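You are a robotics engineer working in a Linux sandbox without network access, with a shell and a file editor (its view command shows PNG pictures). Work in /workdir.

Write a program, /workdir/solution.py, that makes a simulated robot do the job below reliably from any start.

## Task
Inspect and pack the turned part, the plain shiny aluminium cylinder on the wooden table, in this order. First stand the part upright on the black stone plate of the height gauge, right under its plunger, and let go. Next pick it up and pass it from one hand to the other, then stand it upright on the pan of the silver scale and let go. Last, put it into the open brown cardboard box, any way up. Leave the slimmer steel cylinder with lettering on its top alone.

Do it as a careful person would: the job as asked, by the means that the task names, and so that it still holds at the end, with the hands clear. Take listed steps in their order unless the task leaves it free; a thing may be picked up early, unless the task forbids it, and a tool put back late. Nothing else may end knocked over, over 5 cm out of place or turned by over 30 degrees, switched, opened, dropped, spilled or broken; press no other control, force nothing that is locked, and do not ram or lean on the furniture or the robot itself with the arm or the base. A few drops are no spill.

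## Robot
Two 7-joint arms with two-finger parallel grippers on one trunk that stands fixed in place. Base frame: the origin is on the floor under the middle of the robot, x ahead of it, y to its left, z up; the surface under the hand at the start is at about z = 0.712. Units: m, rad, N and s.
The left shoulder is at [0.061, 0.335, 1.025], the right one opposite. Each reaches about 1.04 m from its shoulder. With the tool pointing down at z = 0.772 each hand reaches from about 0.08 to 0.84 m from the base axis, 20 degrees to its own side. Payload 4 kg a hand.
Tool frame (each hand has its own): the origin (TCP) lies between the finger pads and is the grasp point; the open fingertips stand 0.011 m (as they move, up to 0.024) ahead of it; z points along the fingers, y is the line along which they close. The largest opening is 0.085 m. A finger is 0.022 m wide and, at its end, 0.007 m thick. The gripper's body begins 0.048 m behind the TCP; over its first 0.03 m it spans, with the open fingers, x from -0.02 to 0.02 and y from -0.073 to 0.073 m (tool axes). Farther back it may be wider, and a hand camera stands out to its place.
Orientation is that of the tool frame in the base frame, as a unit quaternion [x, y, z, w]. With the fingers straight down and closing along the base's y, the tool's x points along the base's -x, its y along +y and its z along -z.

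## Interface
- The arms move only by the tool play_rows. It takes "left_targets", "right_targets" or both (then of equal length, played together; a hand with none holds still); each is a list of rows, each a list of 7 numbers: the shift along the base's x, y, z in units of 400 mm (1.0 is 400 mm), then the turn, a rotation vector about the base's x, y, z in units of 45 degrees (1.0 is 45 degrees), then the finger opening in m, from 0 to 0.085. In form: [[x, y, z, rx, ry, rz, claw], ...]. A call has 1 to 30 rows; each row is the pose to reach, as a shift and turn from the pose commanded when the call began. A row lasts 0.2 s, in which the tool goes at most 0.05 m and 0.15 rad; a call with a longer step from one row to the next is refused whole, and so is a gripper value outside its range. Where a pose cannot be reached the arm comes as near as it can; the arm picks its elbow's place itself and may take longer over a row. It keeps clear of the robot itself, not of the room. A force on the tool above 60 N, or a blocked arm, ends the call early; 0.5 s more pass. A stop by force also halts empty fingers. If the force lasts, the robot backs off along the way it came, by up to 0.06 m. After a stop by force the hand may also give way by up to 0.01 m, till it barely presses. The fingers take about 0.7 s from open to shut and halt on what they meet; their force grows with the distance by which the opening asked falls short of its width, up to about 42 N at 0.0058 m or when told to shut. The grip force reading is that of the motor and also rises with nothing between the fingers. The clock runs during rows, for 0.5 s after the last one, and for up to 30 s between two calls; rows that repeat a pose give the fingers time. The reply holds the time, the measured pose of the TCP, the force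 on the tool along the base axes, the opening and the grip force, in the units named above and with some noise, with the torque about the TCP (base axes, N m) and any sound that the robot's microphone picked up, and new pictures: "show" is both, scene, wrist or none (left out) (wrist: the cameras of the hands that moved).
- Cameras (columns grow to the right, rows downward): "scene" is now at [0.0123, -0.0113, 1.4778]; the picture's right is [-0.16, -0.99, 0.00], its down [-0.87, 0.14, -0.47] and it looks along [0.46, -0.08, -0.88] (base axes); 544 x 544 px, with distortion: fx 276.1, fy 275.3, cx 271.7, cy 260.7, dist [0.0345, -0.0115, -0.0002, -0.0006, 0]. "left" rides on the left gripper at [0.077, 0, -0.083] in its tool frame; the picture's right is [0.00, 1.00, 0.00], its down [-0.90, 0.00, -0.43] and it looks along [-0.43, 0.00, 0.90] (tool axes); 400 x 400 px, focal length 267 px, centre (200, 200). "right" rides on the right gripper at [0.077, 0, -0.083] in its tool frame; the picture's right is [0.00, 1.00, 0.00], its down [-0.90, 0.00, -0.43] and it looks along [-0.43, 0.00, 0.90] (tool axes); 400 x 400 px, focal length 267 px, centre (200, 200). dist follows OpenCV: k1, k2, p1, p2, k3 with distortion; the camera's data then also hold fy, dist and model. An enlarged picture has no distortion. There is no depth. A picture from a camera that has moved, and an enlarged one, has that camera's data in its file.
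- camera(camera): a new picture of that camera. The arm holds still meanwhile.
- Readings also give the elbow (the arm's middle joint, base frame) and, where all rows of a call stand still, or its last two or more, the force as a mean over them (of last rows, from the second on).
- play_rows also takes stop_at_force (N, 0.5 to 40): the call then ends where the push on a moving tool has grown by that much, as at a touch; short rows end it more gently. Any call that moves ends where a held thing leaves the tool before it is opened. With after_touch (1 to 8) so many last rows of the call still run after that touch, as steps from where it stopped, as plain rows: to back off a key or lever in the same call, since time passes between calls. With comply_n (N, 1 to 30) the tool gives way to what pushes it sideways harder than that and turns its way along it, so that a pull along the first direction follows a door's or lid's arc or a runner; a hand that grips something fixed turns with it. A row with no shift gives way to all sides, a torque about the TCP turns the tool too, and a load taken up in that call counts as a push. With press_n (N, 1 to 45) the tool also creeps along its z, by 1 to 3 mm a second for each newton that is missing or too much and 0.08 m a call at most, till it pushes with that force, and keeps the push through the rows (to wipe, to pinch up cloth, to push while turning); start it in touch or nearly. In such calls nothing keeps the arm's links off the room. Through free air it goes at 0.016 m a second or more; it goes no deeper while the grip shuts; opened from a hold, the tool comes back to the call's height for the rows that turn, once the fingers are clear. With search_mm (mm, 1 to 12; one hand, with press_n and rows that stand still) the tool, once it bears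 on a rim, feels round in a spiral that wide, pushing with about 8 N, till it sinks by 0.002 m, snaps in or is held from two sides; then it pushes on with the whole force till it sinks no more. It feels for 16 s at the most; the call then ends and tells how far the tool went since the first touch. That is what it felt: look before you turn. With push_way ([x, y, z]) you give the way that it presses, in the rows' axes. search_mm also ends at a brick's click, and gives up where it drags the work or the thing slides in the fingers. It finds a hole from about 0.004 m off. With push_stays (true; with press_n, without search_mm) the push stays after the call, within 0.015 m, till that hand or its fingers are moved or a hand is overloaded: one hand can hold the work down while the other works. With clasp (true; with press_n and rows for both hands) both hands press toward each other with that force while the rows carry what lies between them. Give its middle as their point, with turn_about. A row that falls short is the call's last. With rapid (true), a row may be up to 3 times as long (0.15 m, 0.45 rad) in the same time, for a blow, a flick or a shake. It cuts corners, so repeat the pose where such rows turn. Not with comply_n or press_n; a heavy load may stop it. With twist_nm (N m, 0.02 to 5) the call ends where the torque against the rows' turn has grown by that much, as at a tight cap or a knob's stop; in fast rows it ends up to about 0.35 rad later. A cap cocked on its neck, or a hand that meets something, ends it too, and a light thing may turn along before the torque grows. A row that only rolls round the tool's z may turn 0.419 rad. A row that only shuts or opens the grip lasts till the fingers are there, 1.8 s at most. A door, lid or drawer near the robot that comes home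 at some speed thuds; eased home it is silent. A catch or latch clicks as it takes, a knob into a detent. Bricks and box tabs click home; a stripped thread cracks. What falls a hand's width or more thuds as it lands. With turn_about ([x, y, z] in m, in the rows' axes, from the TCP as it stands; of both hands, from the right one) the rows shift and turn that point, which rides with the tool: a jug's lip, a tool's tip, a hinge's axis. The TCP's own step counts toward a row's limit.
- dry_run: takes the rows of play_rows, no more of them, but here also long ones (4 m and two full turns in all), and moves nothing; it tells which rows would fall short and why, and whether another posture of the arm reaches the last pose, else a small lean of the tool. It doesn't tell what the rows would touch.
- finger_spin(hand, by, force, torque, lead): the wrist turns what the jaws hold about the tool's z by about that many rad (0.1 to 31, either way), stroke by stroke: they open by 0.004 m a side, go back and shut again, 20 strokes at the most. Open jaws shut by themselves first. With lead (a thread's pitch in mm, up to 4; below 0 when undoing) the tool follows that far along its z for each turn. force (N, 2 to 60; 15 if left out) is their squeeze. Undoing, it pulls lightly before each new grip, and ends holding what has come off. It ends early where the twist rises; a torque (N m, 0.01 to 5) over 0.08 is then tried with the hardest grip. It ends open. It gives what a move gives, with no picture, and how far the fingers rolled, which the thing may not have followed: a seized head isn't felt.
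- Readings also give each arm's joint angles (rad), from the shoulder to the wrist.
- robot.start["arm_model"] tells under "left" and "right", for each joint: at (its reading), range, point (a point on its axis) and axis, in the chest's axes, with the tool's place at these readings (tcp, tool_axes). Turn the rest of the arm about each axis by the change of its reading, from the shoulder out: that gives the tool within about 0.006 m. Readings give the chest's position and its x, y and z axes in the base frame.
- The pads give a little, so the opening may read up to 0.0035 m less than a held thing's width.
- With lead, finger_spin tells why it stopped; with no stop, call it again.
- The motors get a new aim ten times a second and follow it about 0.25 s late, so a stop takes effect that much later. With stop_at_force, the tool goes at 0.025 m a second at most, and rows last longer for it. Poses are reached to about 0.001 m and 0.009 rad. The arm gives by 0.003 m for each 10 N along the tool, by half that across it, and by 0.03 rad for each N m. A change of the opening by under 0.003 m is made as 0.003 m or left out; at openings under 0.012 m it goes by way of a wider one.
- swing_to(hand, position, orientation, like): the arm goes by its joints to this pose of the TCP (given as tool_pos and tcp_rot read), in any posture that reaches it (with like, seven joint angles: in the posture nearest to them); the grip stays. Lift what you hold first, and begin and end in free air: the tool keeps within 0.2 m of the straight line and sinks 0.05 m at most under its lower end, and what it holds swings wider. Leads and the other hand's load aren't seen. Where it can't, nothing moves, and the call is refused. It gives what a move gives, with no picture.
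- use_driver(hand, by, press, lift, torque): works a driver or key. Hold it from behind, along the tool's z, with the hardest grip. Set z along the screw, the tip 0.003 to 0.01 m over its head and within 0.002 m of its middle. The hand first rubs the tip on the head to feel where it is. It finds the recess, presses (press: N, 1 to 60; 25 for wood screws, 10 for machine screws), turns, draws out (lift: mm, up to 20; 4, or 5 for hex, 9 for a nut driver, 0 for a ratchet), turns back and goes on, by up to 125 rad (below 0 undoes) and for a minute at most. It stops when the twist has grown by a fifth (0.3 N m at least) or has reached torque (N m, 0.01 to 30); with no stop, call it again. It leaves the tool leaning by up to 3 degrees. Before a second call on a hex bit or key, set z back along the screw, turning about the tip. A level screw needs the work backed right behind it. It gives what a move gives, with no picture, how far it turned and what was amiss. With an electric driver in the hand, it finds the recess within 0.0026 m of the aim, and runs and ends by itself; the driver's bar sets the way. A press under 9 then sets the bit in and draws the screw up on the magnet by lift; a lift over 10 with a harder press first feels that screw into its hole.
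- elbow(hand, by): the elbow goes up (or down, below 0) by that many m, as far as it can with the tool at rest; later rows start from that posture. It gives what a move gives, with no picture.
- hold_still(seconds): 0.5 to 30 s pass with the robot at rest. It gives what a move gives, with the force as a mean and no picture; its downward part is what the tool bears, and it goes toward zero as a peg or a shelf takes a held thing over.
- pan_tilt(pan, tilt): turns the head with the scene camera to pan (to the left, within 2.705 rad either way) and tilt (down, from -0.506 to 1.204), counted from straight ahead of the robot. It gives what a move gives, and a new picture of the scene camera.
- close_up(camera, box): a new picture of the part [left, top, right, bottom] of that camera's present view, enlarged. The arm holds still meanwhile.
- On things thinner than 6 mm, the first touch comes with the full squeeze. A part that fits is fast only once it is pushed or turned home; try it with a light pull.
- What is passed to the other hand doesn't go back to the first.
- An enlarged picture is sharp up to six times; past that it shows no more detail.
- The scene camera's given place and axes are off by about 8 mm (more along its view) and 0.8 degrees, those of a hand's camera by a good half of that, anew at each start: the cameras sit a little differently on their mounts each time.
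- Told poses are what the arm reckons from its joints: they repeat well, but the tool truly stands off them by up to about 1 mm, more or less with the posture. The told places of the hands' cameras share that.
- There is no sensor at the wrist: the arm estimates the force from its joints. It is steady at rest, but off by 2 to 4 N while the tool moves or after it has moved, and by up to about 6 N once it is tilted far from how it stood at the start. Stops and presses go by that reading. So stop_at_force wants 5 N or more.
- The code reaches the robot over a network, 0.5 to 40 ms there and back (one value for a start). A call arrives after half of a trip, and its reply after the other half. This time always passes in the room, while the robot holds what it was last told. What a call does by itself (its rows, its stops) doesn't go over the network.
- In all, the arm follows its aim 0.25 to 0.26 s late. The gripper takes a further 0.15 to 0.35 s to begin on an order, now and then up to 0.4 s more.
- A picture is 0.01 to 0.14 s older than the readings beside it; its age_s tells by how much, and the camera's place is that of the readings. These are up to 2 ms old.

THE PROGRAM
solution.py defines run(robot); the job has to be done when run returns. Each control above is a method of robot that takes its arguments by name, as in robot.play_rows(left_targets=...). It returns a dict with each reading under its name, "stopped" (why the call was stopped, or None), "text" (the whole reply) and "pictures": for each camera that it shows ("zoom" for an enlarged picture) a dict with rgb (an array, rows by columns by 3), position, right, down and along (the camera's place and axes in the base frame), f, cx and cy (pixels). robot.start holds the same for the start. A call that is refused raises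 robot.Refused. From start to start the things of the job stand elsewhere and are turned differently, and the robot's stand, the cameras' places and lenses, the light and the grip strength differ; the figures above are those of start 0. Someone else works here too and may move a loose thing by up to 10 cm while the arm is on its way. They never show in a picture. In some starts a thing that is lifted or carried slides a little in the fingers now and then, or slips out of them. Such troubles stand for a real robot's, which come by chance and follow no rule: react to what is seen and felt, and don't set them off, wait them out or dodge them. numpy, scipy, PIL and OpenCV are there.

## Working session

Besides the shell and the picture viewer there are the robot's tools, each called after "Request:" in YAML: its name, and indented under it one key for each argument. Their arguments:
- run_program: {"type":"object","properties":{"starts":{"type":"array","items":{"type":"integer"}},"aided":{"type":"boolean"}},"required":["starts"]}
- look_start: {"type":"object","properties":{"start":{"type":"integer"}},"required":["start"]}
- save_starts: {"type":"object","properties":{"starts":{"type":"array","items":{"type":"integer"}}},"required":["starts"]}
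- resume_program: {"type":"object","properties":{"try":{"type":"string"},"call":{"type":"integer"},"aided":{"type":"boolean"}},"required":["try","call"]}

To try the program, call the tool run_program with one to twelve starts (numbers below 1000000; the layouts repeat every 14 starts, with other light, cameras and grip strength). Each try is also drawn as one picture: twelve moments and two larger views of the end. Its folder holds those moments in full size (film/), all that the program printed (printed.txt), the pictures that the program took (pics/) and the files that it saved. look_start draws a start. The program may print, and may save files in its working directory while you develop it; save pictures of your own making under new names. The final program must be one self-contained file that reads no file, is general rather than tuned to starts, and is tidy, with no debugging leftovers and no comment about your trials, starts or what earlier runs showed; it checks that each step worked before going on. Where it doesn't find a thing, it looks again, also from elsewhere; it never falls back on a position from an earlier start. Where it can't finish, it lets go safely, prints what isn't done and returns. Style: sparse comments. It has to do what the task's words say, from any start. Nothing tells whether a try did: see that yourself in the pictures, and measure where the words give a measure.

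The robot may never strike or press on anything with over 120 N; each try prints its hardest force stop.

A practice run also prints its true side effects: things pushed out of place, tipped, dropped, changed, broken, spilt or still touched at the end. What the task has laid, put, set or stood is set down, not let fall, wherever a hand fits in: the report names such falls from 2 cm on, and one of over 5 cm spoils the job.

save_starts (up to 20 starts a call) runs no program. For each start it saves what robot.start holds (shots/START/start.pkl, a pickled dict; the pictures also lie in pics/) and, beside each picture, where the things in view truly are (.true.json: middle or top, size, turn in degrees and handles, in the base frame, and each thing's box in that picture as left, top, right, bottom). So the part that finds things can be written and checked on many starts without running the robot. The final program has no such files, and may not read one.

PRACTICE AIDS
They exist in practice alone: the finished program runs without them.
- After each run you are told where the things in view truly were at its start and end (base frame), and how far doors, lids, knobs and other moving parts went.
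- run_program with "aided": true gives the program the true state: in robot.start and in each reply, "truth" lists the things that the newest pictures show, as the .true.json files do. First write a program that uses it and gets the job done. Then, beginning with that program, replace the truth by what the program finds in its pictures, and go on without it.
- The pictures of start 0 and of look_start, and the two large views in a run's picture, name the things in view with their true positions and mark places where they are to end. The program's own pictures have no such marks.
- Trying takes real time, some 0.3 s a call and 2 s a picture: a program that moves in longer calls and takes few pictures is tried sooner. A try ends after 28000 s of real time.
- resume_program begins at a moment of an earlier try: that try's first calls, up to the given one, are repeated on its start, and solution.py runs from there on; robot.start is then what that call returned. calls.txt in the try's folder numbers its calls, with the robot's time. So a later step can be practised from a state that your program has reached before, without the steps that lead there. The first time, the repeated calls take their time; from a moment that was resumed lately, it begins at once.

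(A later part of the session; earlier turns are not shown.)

```bash
cd /workdir; mkdir -p dev; cat > dev/base.py <<'EOF'
import numpy as np, cv2, pickle
from scipy.spatial.transform import Rotation as Rot

def tool_R(az, pitch, cam_up=True):
    z = np.array([np.cos(az)*np.cos(pitch), np.sin(az)*np.cos(pitch), -np.sin(pitch)])
    y = np.array([-np.sin(az), np.cos(az), 0.0])
    if cam_up: y = -y
    return np.column_stack([np.cross(y, z), y, z])

class Bot:
    def __init__(s, robot):
        s.r = robot; s.last = robot.start; s.claw = {'left':0.085,'right':0.085}; s.shots=[]
    def pose(s, h):
        return np.array(s.last[h+'_tool_pos']), Rot.from_quat(s.last[h+'_tcp_rot']).as_matrix()
    def move(s, h, p=None, R=None, claw=None, v=0.04, w=0.13, **kw):
        p0, R0 = s.pose(h)
        p = p0 if p is None else np.array(p); R = R0 if R is None else R
        if claw is not None: s.claw[h] = claw
        rv = Rot.from_matrix(R @ R0.T).as_rotvec(); d = p - p0
        n = int(max(1, np.ceil(np.linalg.norm(d)/v), np.ceil(np.linalg.norm(rv)/w)))
        done = 0
        while done < n:
            k = min(30, n-done)
            rows = [list(map(float, np.r_[d*i/n/0.4, rv*i/n/(np.pi/4), s.claw[h]])) for i in range(1, k+1)]
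            s.last = s.r.play_rows(**{h+'_targets': rows}, show='none', **kw)
            done += k
            if s.last['stopped']: print('STOP', s.last['stopped']); break
        p1, R1 = s.pose(h)
        print(h, 'at', p1, 'err', np.round(p1-p,4), round(Rot.from_matrix(R@R1.T).magnitude(),3), 'q', s.last[h+'_joint angles'], 'el', s.last[h+'_elbow'])
        return s.last
    def swing(s, h, p, R, like=None):
        kw = {} if like is None else {'like': list(map(float, like))}
        s.last = s.r.swing_to(hand=h, position=list(map(float,p)), orientation=list(map(float,Rot.from_matrix(R).as_quat())), **kw)
        print(h, 'swung', s.last[h+'_tool_pos'], 'q', s.last[h+'_joint angles'], 'el', s.last[h+'_elbow'])
    def cam(s, c):
        r = s.r.camera(camera=c); s.shots.append(r); return r
    def zoom(s, c, box):
        r = s.r.close_up(camera=c, box=list(map(int,box))); s.shots.append(r); return r
    def dump(s):
        pickle.dump(s.shots, open('shots.pkl','wb'))

def project(cam, P):
    d = np.atleast_2d(P) - cam['position']
    z = d @ cam['along']; x = d @ cam['right']/z; y = d @ cam['down']/z
    if 'dist' in cam:
        k1,k2,p1,p2,k3 = cam['dist']; r2 = x*x+y*y; g = 1+r2*(k1+r2*(k2+r2*k3))
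        x, y = x*g+2*p1*x*y+p2*(r2+2*x*x), y*g+p1*(r2+2*y*y)+2*p2*x*y
    return np.stack([cam['cx']+cam['f']*x, cam['cy']+cam.get('fy',cam['f'])*y], -1)
EOF
cat > dev/ex1.py <<'EOF'
def run(robot):
    b = Bot(robot)
    print(robot.start.keys())
    print(robot.start.get('truth'))
    b.move('left', [0.35,0.45,1.1], Rot.from_euler('z',1.5).as_matrix()@b.pose('left')[1])
    print(b.last['text'])
    r = b.cam('scene'); print(r['text']); print(r.keys())
    c = r['pictures']['scene']
    u,v = project(c,[0.65,0.32,0.84])[0]
    r = b.zoom('scene',[u-60,v-60,u+60,v+60]); print(r['text']); print({k:(v if k!='rgb' else v.shape) for k,v in r['pictures']['zoom'].items()})
    b.move('left', [0.35,0.40,1.05], tool_R(0,np.pi/2))
    b.move('left', [0.45,0.32,0.95], tool_R(0,0.5))
    b.cam('left')
    b.move('left', [0.47,0.32,0.88], tool_R(0,0.0))
    b.cam('left')
    b.cam('scene')
    b.move('right', [0.5,-0.2,1.0], Rot.from_euler('z',-1.5).as_matrix()@b.pose('right')[1])
    b.move('right', [0.5,-0.2,1.0], tool_R(0,np.pi/2))
    b.move('right', [0.62,0.0,0.9], tool_R(1.2,0.2))
    b.cam('right')
    b.move('right', [0.66,0.08,0.85], tool_R(np.pi/2,0.0))
    b.cam('right')
    b.zoom('right',[100,0,300,200])
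    b.move('right', [0.42,0.08,0.88], tool_R(np.pi/2,0.0))
    b.cam('right')
    b.zoom('right',[100,0,300,200])
    b.cam('scene')
    b.dump()
EOF
cat dev/base.py dev/ex1.py > solution.py
```

```text
(no output)
```

Request:
run_program:
  starts: [0]
  aided: true

```text
start 0: the program ran to its end; ended at 22 s after 20 calls; force stops 0; side effects: none; picture: runs/003_start0/film.png
truly, at the start (base frame, m): turned aluminium part middle [0.387, 0.115, 0.746], turned 160.0 degrees; measuring spot top [0.65, 0.32, 0.752], turned 180.0 degrees; bench scale pan top [0.635, -0.098, 0.73], turned 180.0 degrees; small shipping box middle [0.371, -0.329, 0.751], turned -114.0 degrees; bench scale middle [0.635, -0.08, 0.721], turned 180.0 degrees; bench scale tare button middle [0.58, 0.006, 0.731], slid to -0.0 (shut 0.0, open 0.002); steel setting master middle [0.295, 0.3, 0.746], turned 180.0 degrees; height gauge middle [0.615, 0.32, 0.832], turned 180.0 degrees
truly, at the end (base frame, m): turned aluminium part middle [0.387, 0.115, 0.746], turned 160.0 degrees; measuring spot top [0.65, 0.32, 0.752], turned 180.0 degrees; small shipping box middle [0.371, -0.329, 0.751], turned -114.0 degrees; zero button middle [0.637, 0.332, 0.89], slid to -0.0 (shut 0.0, open 0.004); steel setting master middle [0.295, 0.3, 0.746], turned 180.0 degrees; gauge plunger middle [0.655, 0.32, 0.831], slid to -0.0 (shut 0.0, open 0.01); bench scale middle [0.635, -0.08, 0.721], turned 180.0 degrees; height gauge middle [0.615, 0.32, 0.832], turned 180.0 degrees
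truly, parts that move: bench scale tare button slides from 0 (shut) to 2 (open) mm: -0 at the start, -0 to -0 on the way, -0 at the end; zero button slides from 0 (shut) to 4 (open) mm: -0 at the start, -0 to -0 on the way, -0 at the end; gauge plunger slides from 0 (shut) to 10 (open) mm: -0 at the start, -0 to -0 on the way, -0 at the end
0.0001  0.    ] 0.004 q [-0.443, 0.005, -0.042, 1.681, -0.003, 1.457, 2.046] el [0.0589, 0.3361, 1.446]
time: 3.1
left_tool_pos: [0.3496, 0.4501, 1.1]
left_tcp_rot: [-0.681, 0.733, -0.001, -0.001]
left_wrist_force: [0.3, 0.9, -0.6]
left_ft_torque: [-0.05, 0.09, -0.01]
left_opening: 0.0853
left_grasp_force: 0.2
left_joint angles: [-0.443, 0.005, -0.042, 1.681, -0.003, 1.457, 2.046]
left_elbow: [0.0589, 0.3361, 1.446]
right_tool_pos: [0.4915, -0.2313, 1.0692]
right_tcp_rot: [0.001, 1.0, 0.001, 0.001]
right_wrist_force: [0.1, -0.3, 0.2]
right_ft_torque: [0.08, -0.03, 0.0]
right_opening: 0.0853
right_grasp_force: 0.0
right_joint angles: [-0.44, 0.534, -1.129, 1.375, 0.478, 1.522, 2.489]
right_elbow: [0.245, -0.4269, 1.39]
left joints allow a turn about the tool's z of: [0.873, -5.061]
chest position: [-0.0, -0.0, 1.0246]
chest axes: [[1.0, 0.0001, 0.0], [-0.0001, 1.0, 0.0], [0.0, 0.0, 1.0]]
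head pan, tilt: [-0.162, 1.082]
taken
dict_keys(['stopped', 'text', 'taken', 'truth', 'pictures'])
4.57 times; it has an f, cx and cy of its own
{'position': array([ 0.0123, -0.0113,  1.4778]), 'right': array([-0.1623, -0.9867,  0.    ]), 'down': array([-0.8712,  0.1434, -0.4695]), 'along': array([ 0.4632, -0.0762, -0.883 ]), 'f': 1260.8, 'cx': 922.9, 'cy': 587.7, 'age_s': 0.13, 'rgb': (544, 544, 3)}
left at [0.3499 0.3995 1.0499] err [-0.0001 -0.0005 -0.0001] 0.005 q [-0.349, -0.003, -0.108, 1.85, 0.0, 1.299, 0.239] el [0.056, 0.334, 1.446]
left at [0.4177 0.3465 0.9819] err [-0.0323  0.0265  0.0319] 0.353 q [0.026, -0.157, 0.115, 2.527, -0.641, 0.068, 0.716] el [-0.005, 0.3369, 1.4399]
left at [0.4178 0.3463 0.9822] err [-0.0522  0.0263  0.1022] 0.853 q [0.026, -0.159, 0.115, 2.527, -0.639, 0.07, 0.716] el [-0.005, 0.3369, 1.4399]
right at [ 0.5001 -0.2     0.9994] err [ 0.0001  0.     -0.0006] 0.007 q [-0.152, 0.489, -0.686, 1.491, 0.318, 1.281, 1.073] el [0.25, -0.3663, 1.398]
right at [ 0.5002 -0.1992  1.0004] err [0.0002 0.0008 0.0004] 0.009 q [0.098, 0.412, -0.284, 1.506, 0.127, 1.237, -0.403] el [0.2268, -0.319, 1.4109]
right at [6.195e-01 4.000e-04 9.000e-01] err [-0.0005  0.0004  0.    ] 0.005 q [-0.588, 1.592, -1.347, 1.798, 0.691, -0.016, 0.948] el [0.4038, -0.572, 1.0223]
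right at [0.6605 0.0792 0.8504] err [ 0.0005 -0.0008  0.0004] 0.003 q [-0.274, 1.957, -1.691, 1.054, 0.304, 0.799, 1.7] el [0.4341, -0.4479, 0.8718]
right at [0.4201 0.0793 0.8798] err [ 0.0001 -0.0007 -0.0002] 0.0 q [-0.546, 1.951, -1.386, 1.997, 0.412, 0.08, 1.581] el [0.39, -0.543, 0.8741]
```

```bash
cd /workdir; ls runs/003_start0 runs/003_start0/pics runs/003_start0/film; cat runs/003_start0/calls.txt | cut -c1-200; head -c 1200 runs/003_start0/printed.txt
```

```text
runs/003_start0:
calls.txt
film
film.png
pics
printed.txt
shots.pkl
solution.py

runs/003_start0/film:
00_0s.png
01_3s.png
02_3s.png
03_8s.png
04_9s.png
05_9s.png
06_15s.png
07_15s.png
08_22s.png
09_22s.png
10_22s.png
11_22s.png

runs/003_start0/pics:
000_left.json
000_left.png
000_right.json
000_right.png
000_scene.json
000_scene.png
002_scene.json
002_scene.png
003_zoom.json
003_zoom.png
007_left.json
007_left.png
009_left.json
009_left.png
010_scene.json
010_scene.png
015_right.json
015_right.png
017_right.json
017_right.png
018_zoom.json
018_zoom.png
021_right.json
021_right.png
022_zoom.json
022_zoom.png
023_scene.json
023_scene.png
1 3.1 s play_rows
2 3.1 s camera
3 3.1 s close_up
4 6.2 s play_rows
5 8.4 s play_rows
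6 8.4 s camera
7 9.1 s play_rows
8 9.2 s camera
9 9.2 s camera
10 12.1 s play_rows
11 15.2 s play_rows
12 18.5 s play_rows
13 18.6 s camera
14 19.9 s play_rows
15 20.0 s camera
16 20.0 s close_up
17 21.9 s play_rows
18 21.9 s camera
19 21.9 s close_up
20 22.0 s camera
dict_keys(['stopped', 'text', 'time', 'left_tool_pos', 'left_tcp_rot', 'left_wrist_force', 'left_ft_torque', 'left_opening', 'left_grasp_force', 'left_joint angles', 'left_elbow', 'right_tool_pos', 'right_tcp_rot', 'right_wrist_force', 'right_ft_torque', 'right_opening', 'right_grasp_force', 'right_joint angles', 'right_elbow', 'chest position', 'chest axes', 'head pan, tilt', 'truth', 'pictures', 'arm_model'])
[{'name': 'turned aluminium part', 'centre': [0.387, 0.115, 0.746], 'size': [0.065, 0.065, 0.068], 'yaw': 160.0, 'tilt': 0, 'foot_top_z': [0.712, 0.78]}, {'name': 'measuring spot', 'top': [0.65, 0.32, 0.752], 'size': [0.072, 0.072], 'yaw': 180.0}, {'name': 'bench scale pan', 'top': [0.635, -0.098, 0.73], 'size': [0.146, 0.14], 'yaw': 180.0}, {'name': 'small shipping box', 'centre': [0.371, -0.329, 0.751], 'size': [0.168, 0.094, 0.078], 'yaw': -114.0, 'tilt': 0, 'foot_top_z': [0.712, 0.79]}, {'name': 'bench scale', 'centre': [0.635, -0.08, 0.721], 'size': [0.17, 0.22, 0.018], 'yaw': 180.0, 'tilt': 0, 'foot_top_z': [0.712, 0.73]}, {'name': 'bench scale tare button', 'centre': [0.58, 0.006, 0.731], 'handles': [[0.58, 0.006, 0.733]], 'moves': 'slides', 'axis': [0.0, 0.0, -1.0], 
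```

View /workdir/runs/003_start0/film.png

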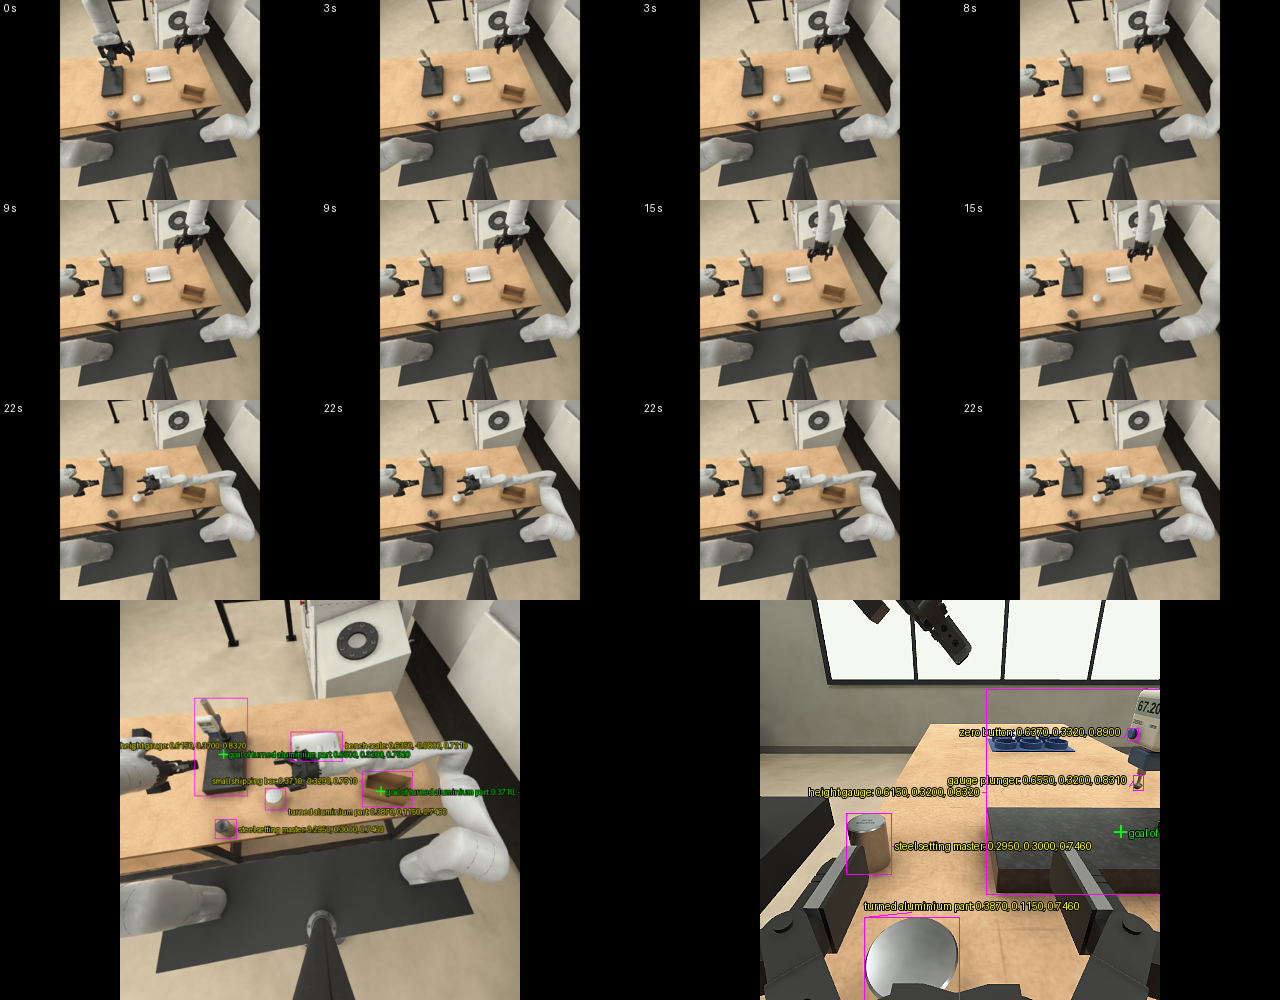

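```bash
cd /workdir; cat > dev/mont.py <<'EOF'
import sys, cv2, numpy as np
out, size, cols = sys.argv[1], int(sys.argv[2]), int(sys.argv[3])
ims=[]
for f in sys.argv[4:]:
    im=cv2.imread(f); s=size/max(im.shape[:2]); im=cv2.resize(im,None,fx=s,fy=s,interpolation=cv2.INTER_CUBIC if s>1 else cv2.INTER_AREA)
    c=np.zeros((size,size,3),np.uint8); c[:im.shape[0],:im.shape[1]]=im[:size,:size]
    p=f.split('/'); cv2.putText(c,(p[1][-9:]+' ' if len(p)>2 else '')+p[-1][:-4],(3,14),0,0.45,(0,0,255),1); ims.append(c)
while len(ims)%cols: ims.append(np.zeros_like(ims[0]))
cv2.imwrite(out,np.vstack([np.hstack(ims[i:i+cols]) for i in range(0,len(ims),cols)]))
EOF
P=runs/003_start0/pics; python3 dev/mont.py tmp/a.png 520 3 $P/003_zoom.png $P/007_left.png $P/015_right.png $P/017_right.png $P/018_zoom.png $P/022_zoom.png
```

```text
(no output)
```

View /workdir/tmp/a.png

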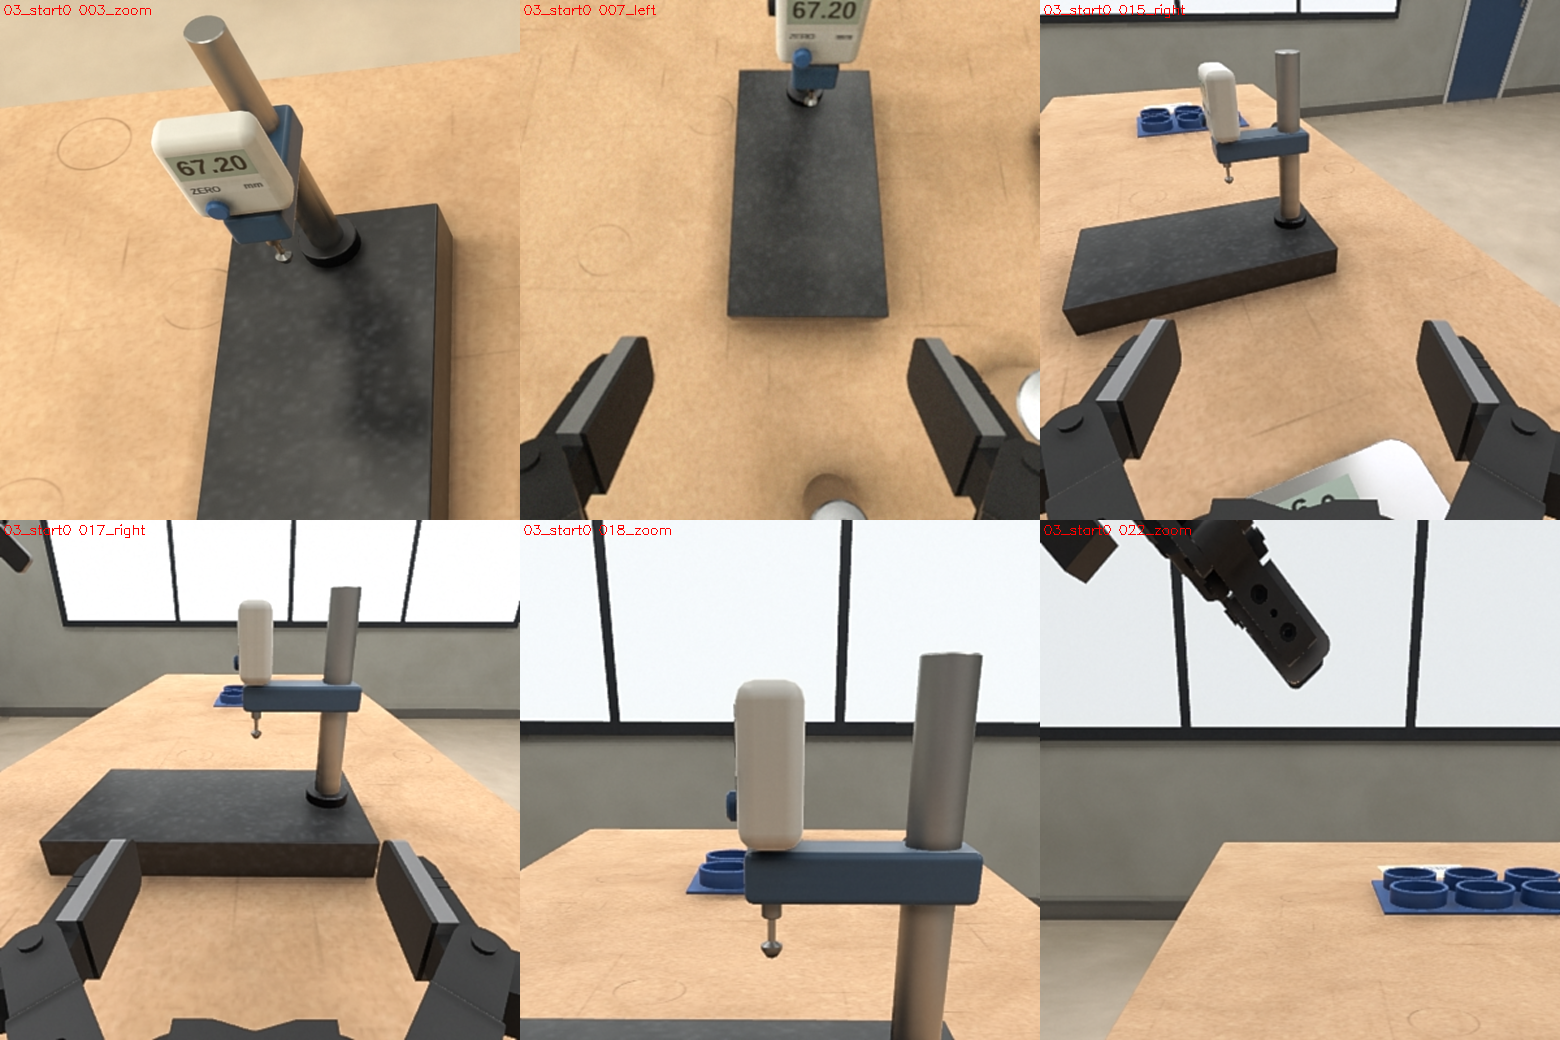

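```bash
cd /workdir; cat > dev/meas.py <<'EOF'
import json, numpy as np
def cam(f):
    c=json.load(open(f)); return {k:(np.array(v) if isinstance(v,list) else v) for k,v in c.items()}
def hit(c,u,v,ax,val):
    d=c['along']+c['right']*(u-c['cx'])/c['f']+c['down']*(v-c['cy'])/c['f']
    return np.round(c['position']+d*(val-c['position'][ax])/d[ax],4)
EOF
python3 -c "
import sys; sys.path.insert(0,'dev')
from meas import *
import cv2
P='runs/003_start0/pics/'
c=cam(P+'018_zoom.json'); print(c, cv2.imread(P+'018_zoom.png').shape)
s=cv2.imread(P+'018_zoom.png').shape[0]/520
for n,(u,v,y) in dict(tip=(771,958,.32),wideL=(760,948,.32),wideR=(783,948,.32),stemtop=(771,918,.32),armBL=(746,903,.30),armTL=(746,852,.30),armBR=(980,903,.30),headTL=(736,682,.295),headTR=(804,682,.295),btn=(726,805,.332),colL=(920,655,.32),colR=(982,655,.32)).items():
    print(n,hit(c,(u-520)*s,(v-520)*s,1,y))
c=cam(P+'017_right.json'); s=400/520
for n,(u,v) in dict(a=(40,842),b=(110,770),c=(346,771),d=(379,843),collL=(306,798),collR=(348,798)).items():
    print(n,hit(c,u*s,(v-520)*s,2,.752))
im=cv2.imread(P+'018_zoom.png'); cv2.imwrite('tmp/a.png',cv2.resize(im[280:350,160:230],None,fx=8,fy=8,interpolation=cv2.INTER_CUBIC))
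"; python3 dev/mont.py tmp/b.png 600 2 runs/003_start0/pics/021_right.png runs/003_start0/pics/023_scene.png
```

```text
{'position': array([ 0.6607, -0.003 ,  0.9264]), 'right': array([ 1.    , -0.002 ,  0.0026]), 'down': array([ 0.0015, -0.4287, -0.9035]), 'along': array([ 0.0029,  0.9035, -0.4286]), 'f': 533.3, 'cx': 200.0, 'cy': 400.0, 'age_s': 0.112} (400, 400, 3)
tip [0.6572 0.32   0.8175]
wideL [0.6519 0.32   0.8226]
wideR [0.6631 0.32   0.8226]
stemtop [0.6573 0.32   0.8374]
armBL [0.6465 0.3    0.8497]
armTL [0.6469 0.3    0.8718]
armBR [0.75   0.3    0.8499]
headTL [0.6445 0.295  0.9364]
headTR [0.6704 0.295  0.9365]
btn [0.6366 0.332  0.8873]
colL [0.7184 0.32   0.9472]
colR [0.7438 0.32   0.9473]
a [0.4746 0.241  0.752 ]
b [0.4749 0.3931 0.752 ]
c [0.769  0.3913 0.752 ]
d [0.7629 0.2401 0.752 ]
collL [0.7106 0.3204 0.752 ]
collR [0.7551 0.3205 0.752 ]
```

View /workdir/tmp/a.png

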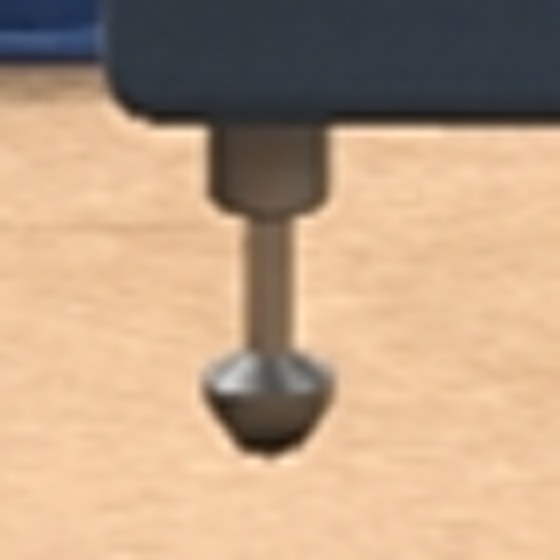

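```bash
cd /workdir; cat > dev/kin.py <<'EOF'
import numpy as np, pickle
from scipy.spatial.transform import Rotation as Rot
def skew(w): return np.array([[0,-w[2],w[1]],[w[2],0,-w[0]],[-w[1],w[0],0]])
class Chain:
    def __init__(s, m, chest):
        s.q0=np.array(m['at']); s.lim=np.array(m['range']); s.pt=np.array(m['point'])+chest
        s.ax=np.array(m['axis']); s.ax/=np.linalg.norm(s.ax,axis=1)[:,None]
        s.tcp=np.array(m['tcp'])+chest; s.R=Rot.from_matrix(np.array(m['tool_axes']).T).as_matrix()
        s.K=[skew(a) for a in s.ax]; s.K2=[k@k for k in s.K]
    def fk(s,q):
        R=np.eye(3); t=np.zeros(3); P=[];A=[]
        for i,d in enumerate(q-s.q0):
            P.append(R@s.pt[i]+t); A.append(R@s.ax[i])
            R=R@(np.eye(3)+np.sin(d)*s.K[i]+(1-np.cos(d))*s.K2[i]); t=P[-1]-R@s.pt[i]
        return R@s.tcp+t, R@s.R, np.array(P), np.array(A)
    def ik(s,p,R,q,it=30,clip=True):
        q=np.array(q,float)
        for _ in range(it):
            t,Q,P,A=s.fk(q)
            e=np.r_[p-t,Rot.from_matrix(R@Q.T).as_rotvec()*0.3]
            if np.linalg.norm(e)<1e-4: break
            J=np.vstack([np.cross(A,t-P).T,A.T*0.3])
            dq=J.T@np.linalg.solve(J@J.T+1e-4*np.eye(6),e)
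            q+=dq*min(1,0.3/np.abs(dq).max())
            if clip: q=np.clip(q,s.lim[:,0],s.lim[:,1])
        return q,np.linalg.norm(e)
    def path(s,q,p,R):
        p0,R0,_,_=s.fk(q); rv=Rot.from_matrix(R@R0.T).as_rotvec()
        n=int(max(1,np.linalg.norm(p-p0)/0.02,np.linalg.norm(rv)/0.07))
        for i in range(1,n+1):
            q,e=s.ik(p0+(p-p0)*i/n,Rot.from_rotvec(rv*i/n).as_matrix()@R0,q)
        return q,e
EOF
python3 -c "
import sys; sys.path.insert(0,'dev')
from kin import *; from base import tool_R
np.set_printoptions(precision=3,suppress=True)
d=pickle.load(open('shots/0/start.pkl','rb'))
c=Chain(d['arm_model']['left'],np.array(d['chest position']))
print(c.fk(np.zeros(7)))
q=c.q0
q,e=c.path(q,np.array([0.35,0.45,1.1]),Rot.from_euler('z',1.5).as_matrix()@c.R);print(q,e)
q,e=c.path(q,np.array([0.35,0.40,1.05]),tool_R(0,np.pi/2));print(q,e)
c=Chain(d['arm_model']['right'],np.array(d['chest position']))
print(c.fk(np.zeros(7)))
q=c.q0
for p,R in [([0.5,-0.2,1.0], Rot.from_euler('z',-1.5).as_matrix()@c.R),([0.5,-0.2,1.0], tool_R(0,np.pi/2)),([0.62,0.0,0.9], tool_R(1.2,0.2)),([0.66,0.08,0.85], tool_R(np.pi/2,0.0)),([0.42,0.08,0.88], tool_R(np.pi/2,0.0))]:
    q,e=c.path(q,np.array(p),R);print(q,e)
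"
```

```text
(array([0.06 , 0.329, 2.069]), array([[-1.,  0., -0.],
       [-0., -1., -0.],
       [-0., -0.,  1.]]), array([[0.06 , 0.33 , 0.896],
       [0.06 , 0.335, 1.025],
       [0.06 , 0.342, 1.235],
       [0.06 , 0.335, 1.445],
       [0.06 , 0.329, 1.654],
       [0.06 , 0.329, 1.76 ],
       [0.06 , 0.329, 1.927]]), array([[ 0.,  0., -1.],
       [ 0.,  1.,  0.],
       [-0.,  0.,  1.],
       [-0.,  1.,  0.],
       [-0., -0.,  1.],
       [-0.,  1.,  0.],
       [-0., -0.,  1.]]))
[-0.449  0.005 -0.053  1.68   0.     1.457  2.038] 8.537671522507111e-07
[-0.379 -0.006 -0.136  1.853 -0.001  1.294  0.243] 5.7191038885362603e-05
(array([ 0.06 , -0.329,  2.069]), array([[-1., -0.,  0.],
       [ 0., -1., -0.],
       [ 0., -0.,  1.]]), array([[ 0.06 , -0.33 ,  0.896],
       [ 0.06 , -0.335,  1.025],
       [ 0.06 , -0.342,  1.235],
       [ 0.06 , -0.335,  1.445],
       [ 0.06 , -0.329,  1.654],
       [ 0.06 , -0.329,  1.76 ],
       [ 0.06 , -0.329,  1.927]]), array([[ 0.,  0.,  1.],
       [-0.,  1.,  0.],
       [ 0.,  0., -1.],
       [-0.,  1.,  0.],
       [ 0., -0., -1.],
       [-0.,  1.,  0.],
       [-0.,  0., -1.]]))
[-0.165  0.487 -0.703  1.494  0.324  1.277  1.067] 5.520824113436238e-05
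[ 0.07   0.418 -0.319  1.502  0.135  1.243 -0.406] 4.6049449276059334e-05
[-0.59   1.592 -1.346  1.8    0.671 -0.025  0.969] 3.0555604942105166e-05
[-0.239  2.06  -1.932  1.055  0.632  0.858  1.519] 5.172081411197841e-05
[-0.549  1.992 -1.428  1.994  0.873  0.118  1.135] 9.917193843053606e-06
```

```bash
cd /workdir; python3 -c "
import cv2,numpy as np
ims=[]
for s,c in [(1,'left'),(3,'right'),(6,'right'),(9,'left')]:
    im=cv2.imread(f'shots/{s}/pics/000_{c}.png')[220:400]
    im=(255*(im/255.)**0.6).astype(np.uint8)
    ims.append(cv2.resize(im,None,fx=2,fy=2,interpolation=cv2.INTER_CUBIC))
cv2.imwrite('tmp/a.png',np.vstack([np.hstack(ims[:2]),np.hstack(ims[2:])]))
import json
for s in range(20): print(s,[json.load(open(f'shots/{s}/pics/000_{c}.json'))['f'] for c in ('left','right','scene')], json.load(open(f'shots/{s}/pics/000_scene.json'))['position'])
"
```

```text
0 [266.7, 266.7, 276.1] [0.0123, -0.0113, 1.4778]
1 [266.7, 266.7, 231.7] [0.0098, -0.0063, 1.475]
2 [266.7, 266.7, 236.5] [0.0088, 0.0009, 1.4741]
3 [266.7, 266.7, 277.6] [0.0222, -0.0183, 1.4895]
4 [266.7, 266.7, 245.5] [0.0181, -0.0203, 1.4854]
5 [266.7, 266.7, 250.0] [0.0186, 0.0037, 1.4831]
6 [266.7, 266.7, 225.4] [0.0218, -0.0151, 1.4882]
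7 [266.7, 266.7, 254.4] [0.0106, -0.009, 1.4761]
8 [266.7, 266.7, 245.7] [0.0308, -0.0173, 1.5011]
9 [266.7, 266.7, 275.9] [0.0136, -0.0122, 1.4791]
10 [266.7, 266.7, 231.7] [0.0138, -0.0248, 1.4824]
11 [266.7, 266.7, 262.8] [0.0159, 0.0001, 1.4803]
12 [266.7, 266.7, 244.8] [0.0201, -0.0142, 1.486]
13 [266.7, 266.7, 271.7] [0.012, -0.0217, 1.4798]
14 [266.7, 266.7, 252.1] [0.0197, -0.0158, 1.486]
15 [266.7, 266.7, 226.2] [0.0222, -0.0148, 1.4886]
16 [266.7, 266.7, 235.7] [0.0099, -0.0135, 1.476]
17 [266.7, 266.7, 249.4] [0.0134, -0.0062, 1.4782]
18 [266.7, 266.7, 275.9] [0.0156, -0.0162, 1.4818]
19 [266.7, 266.7, 250.2] [0.026, -0.0108, 1.4926]
```

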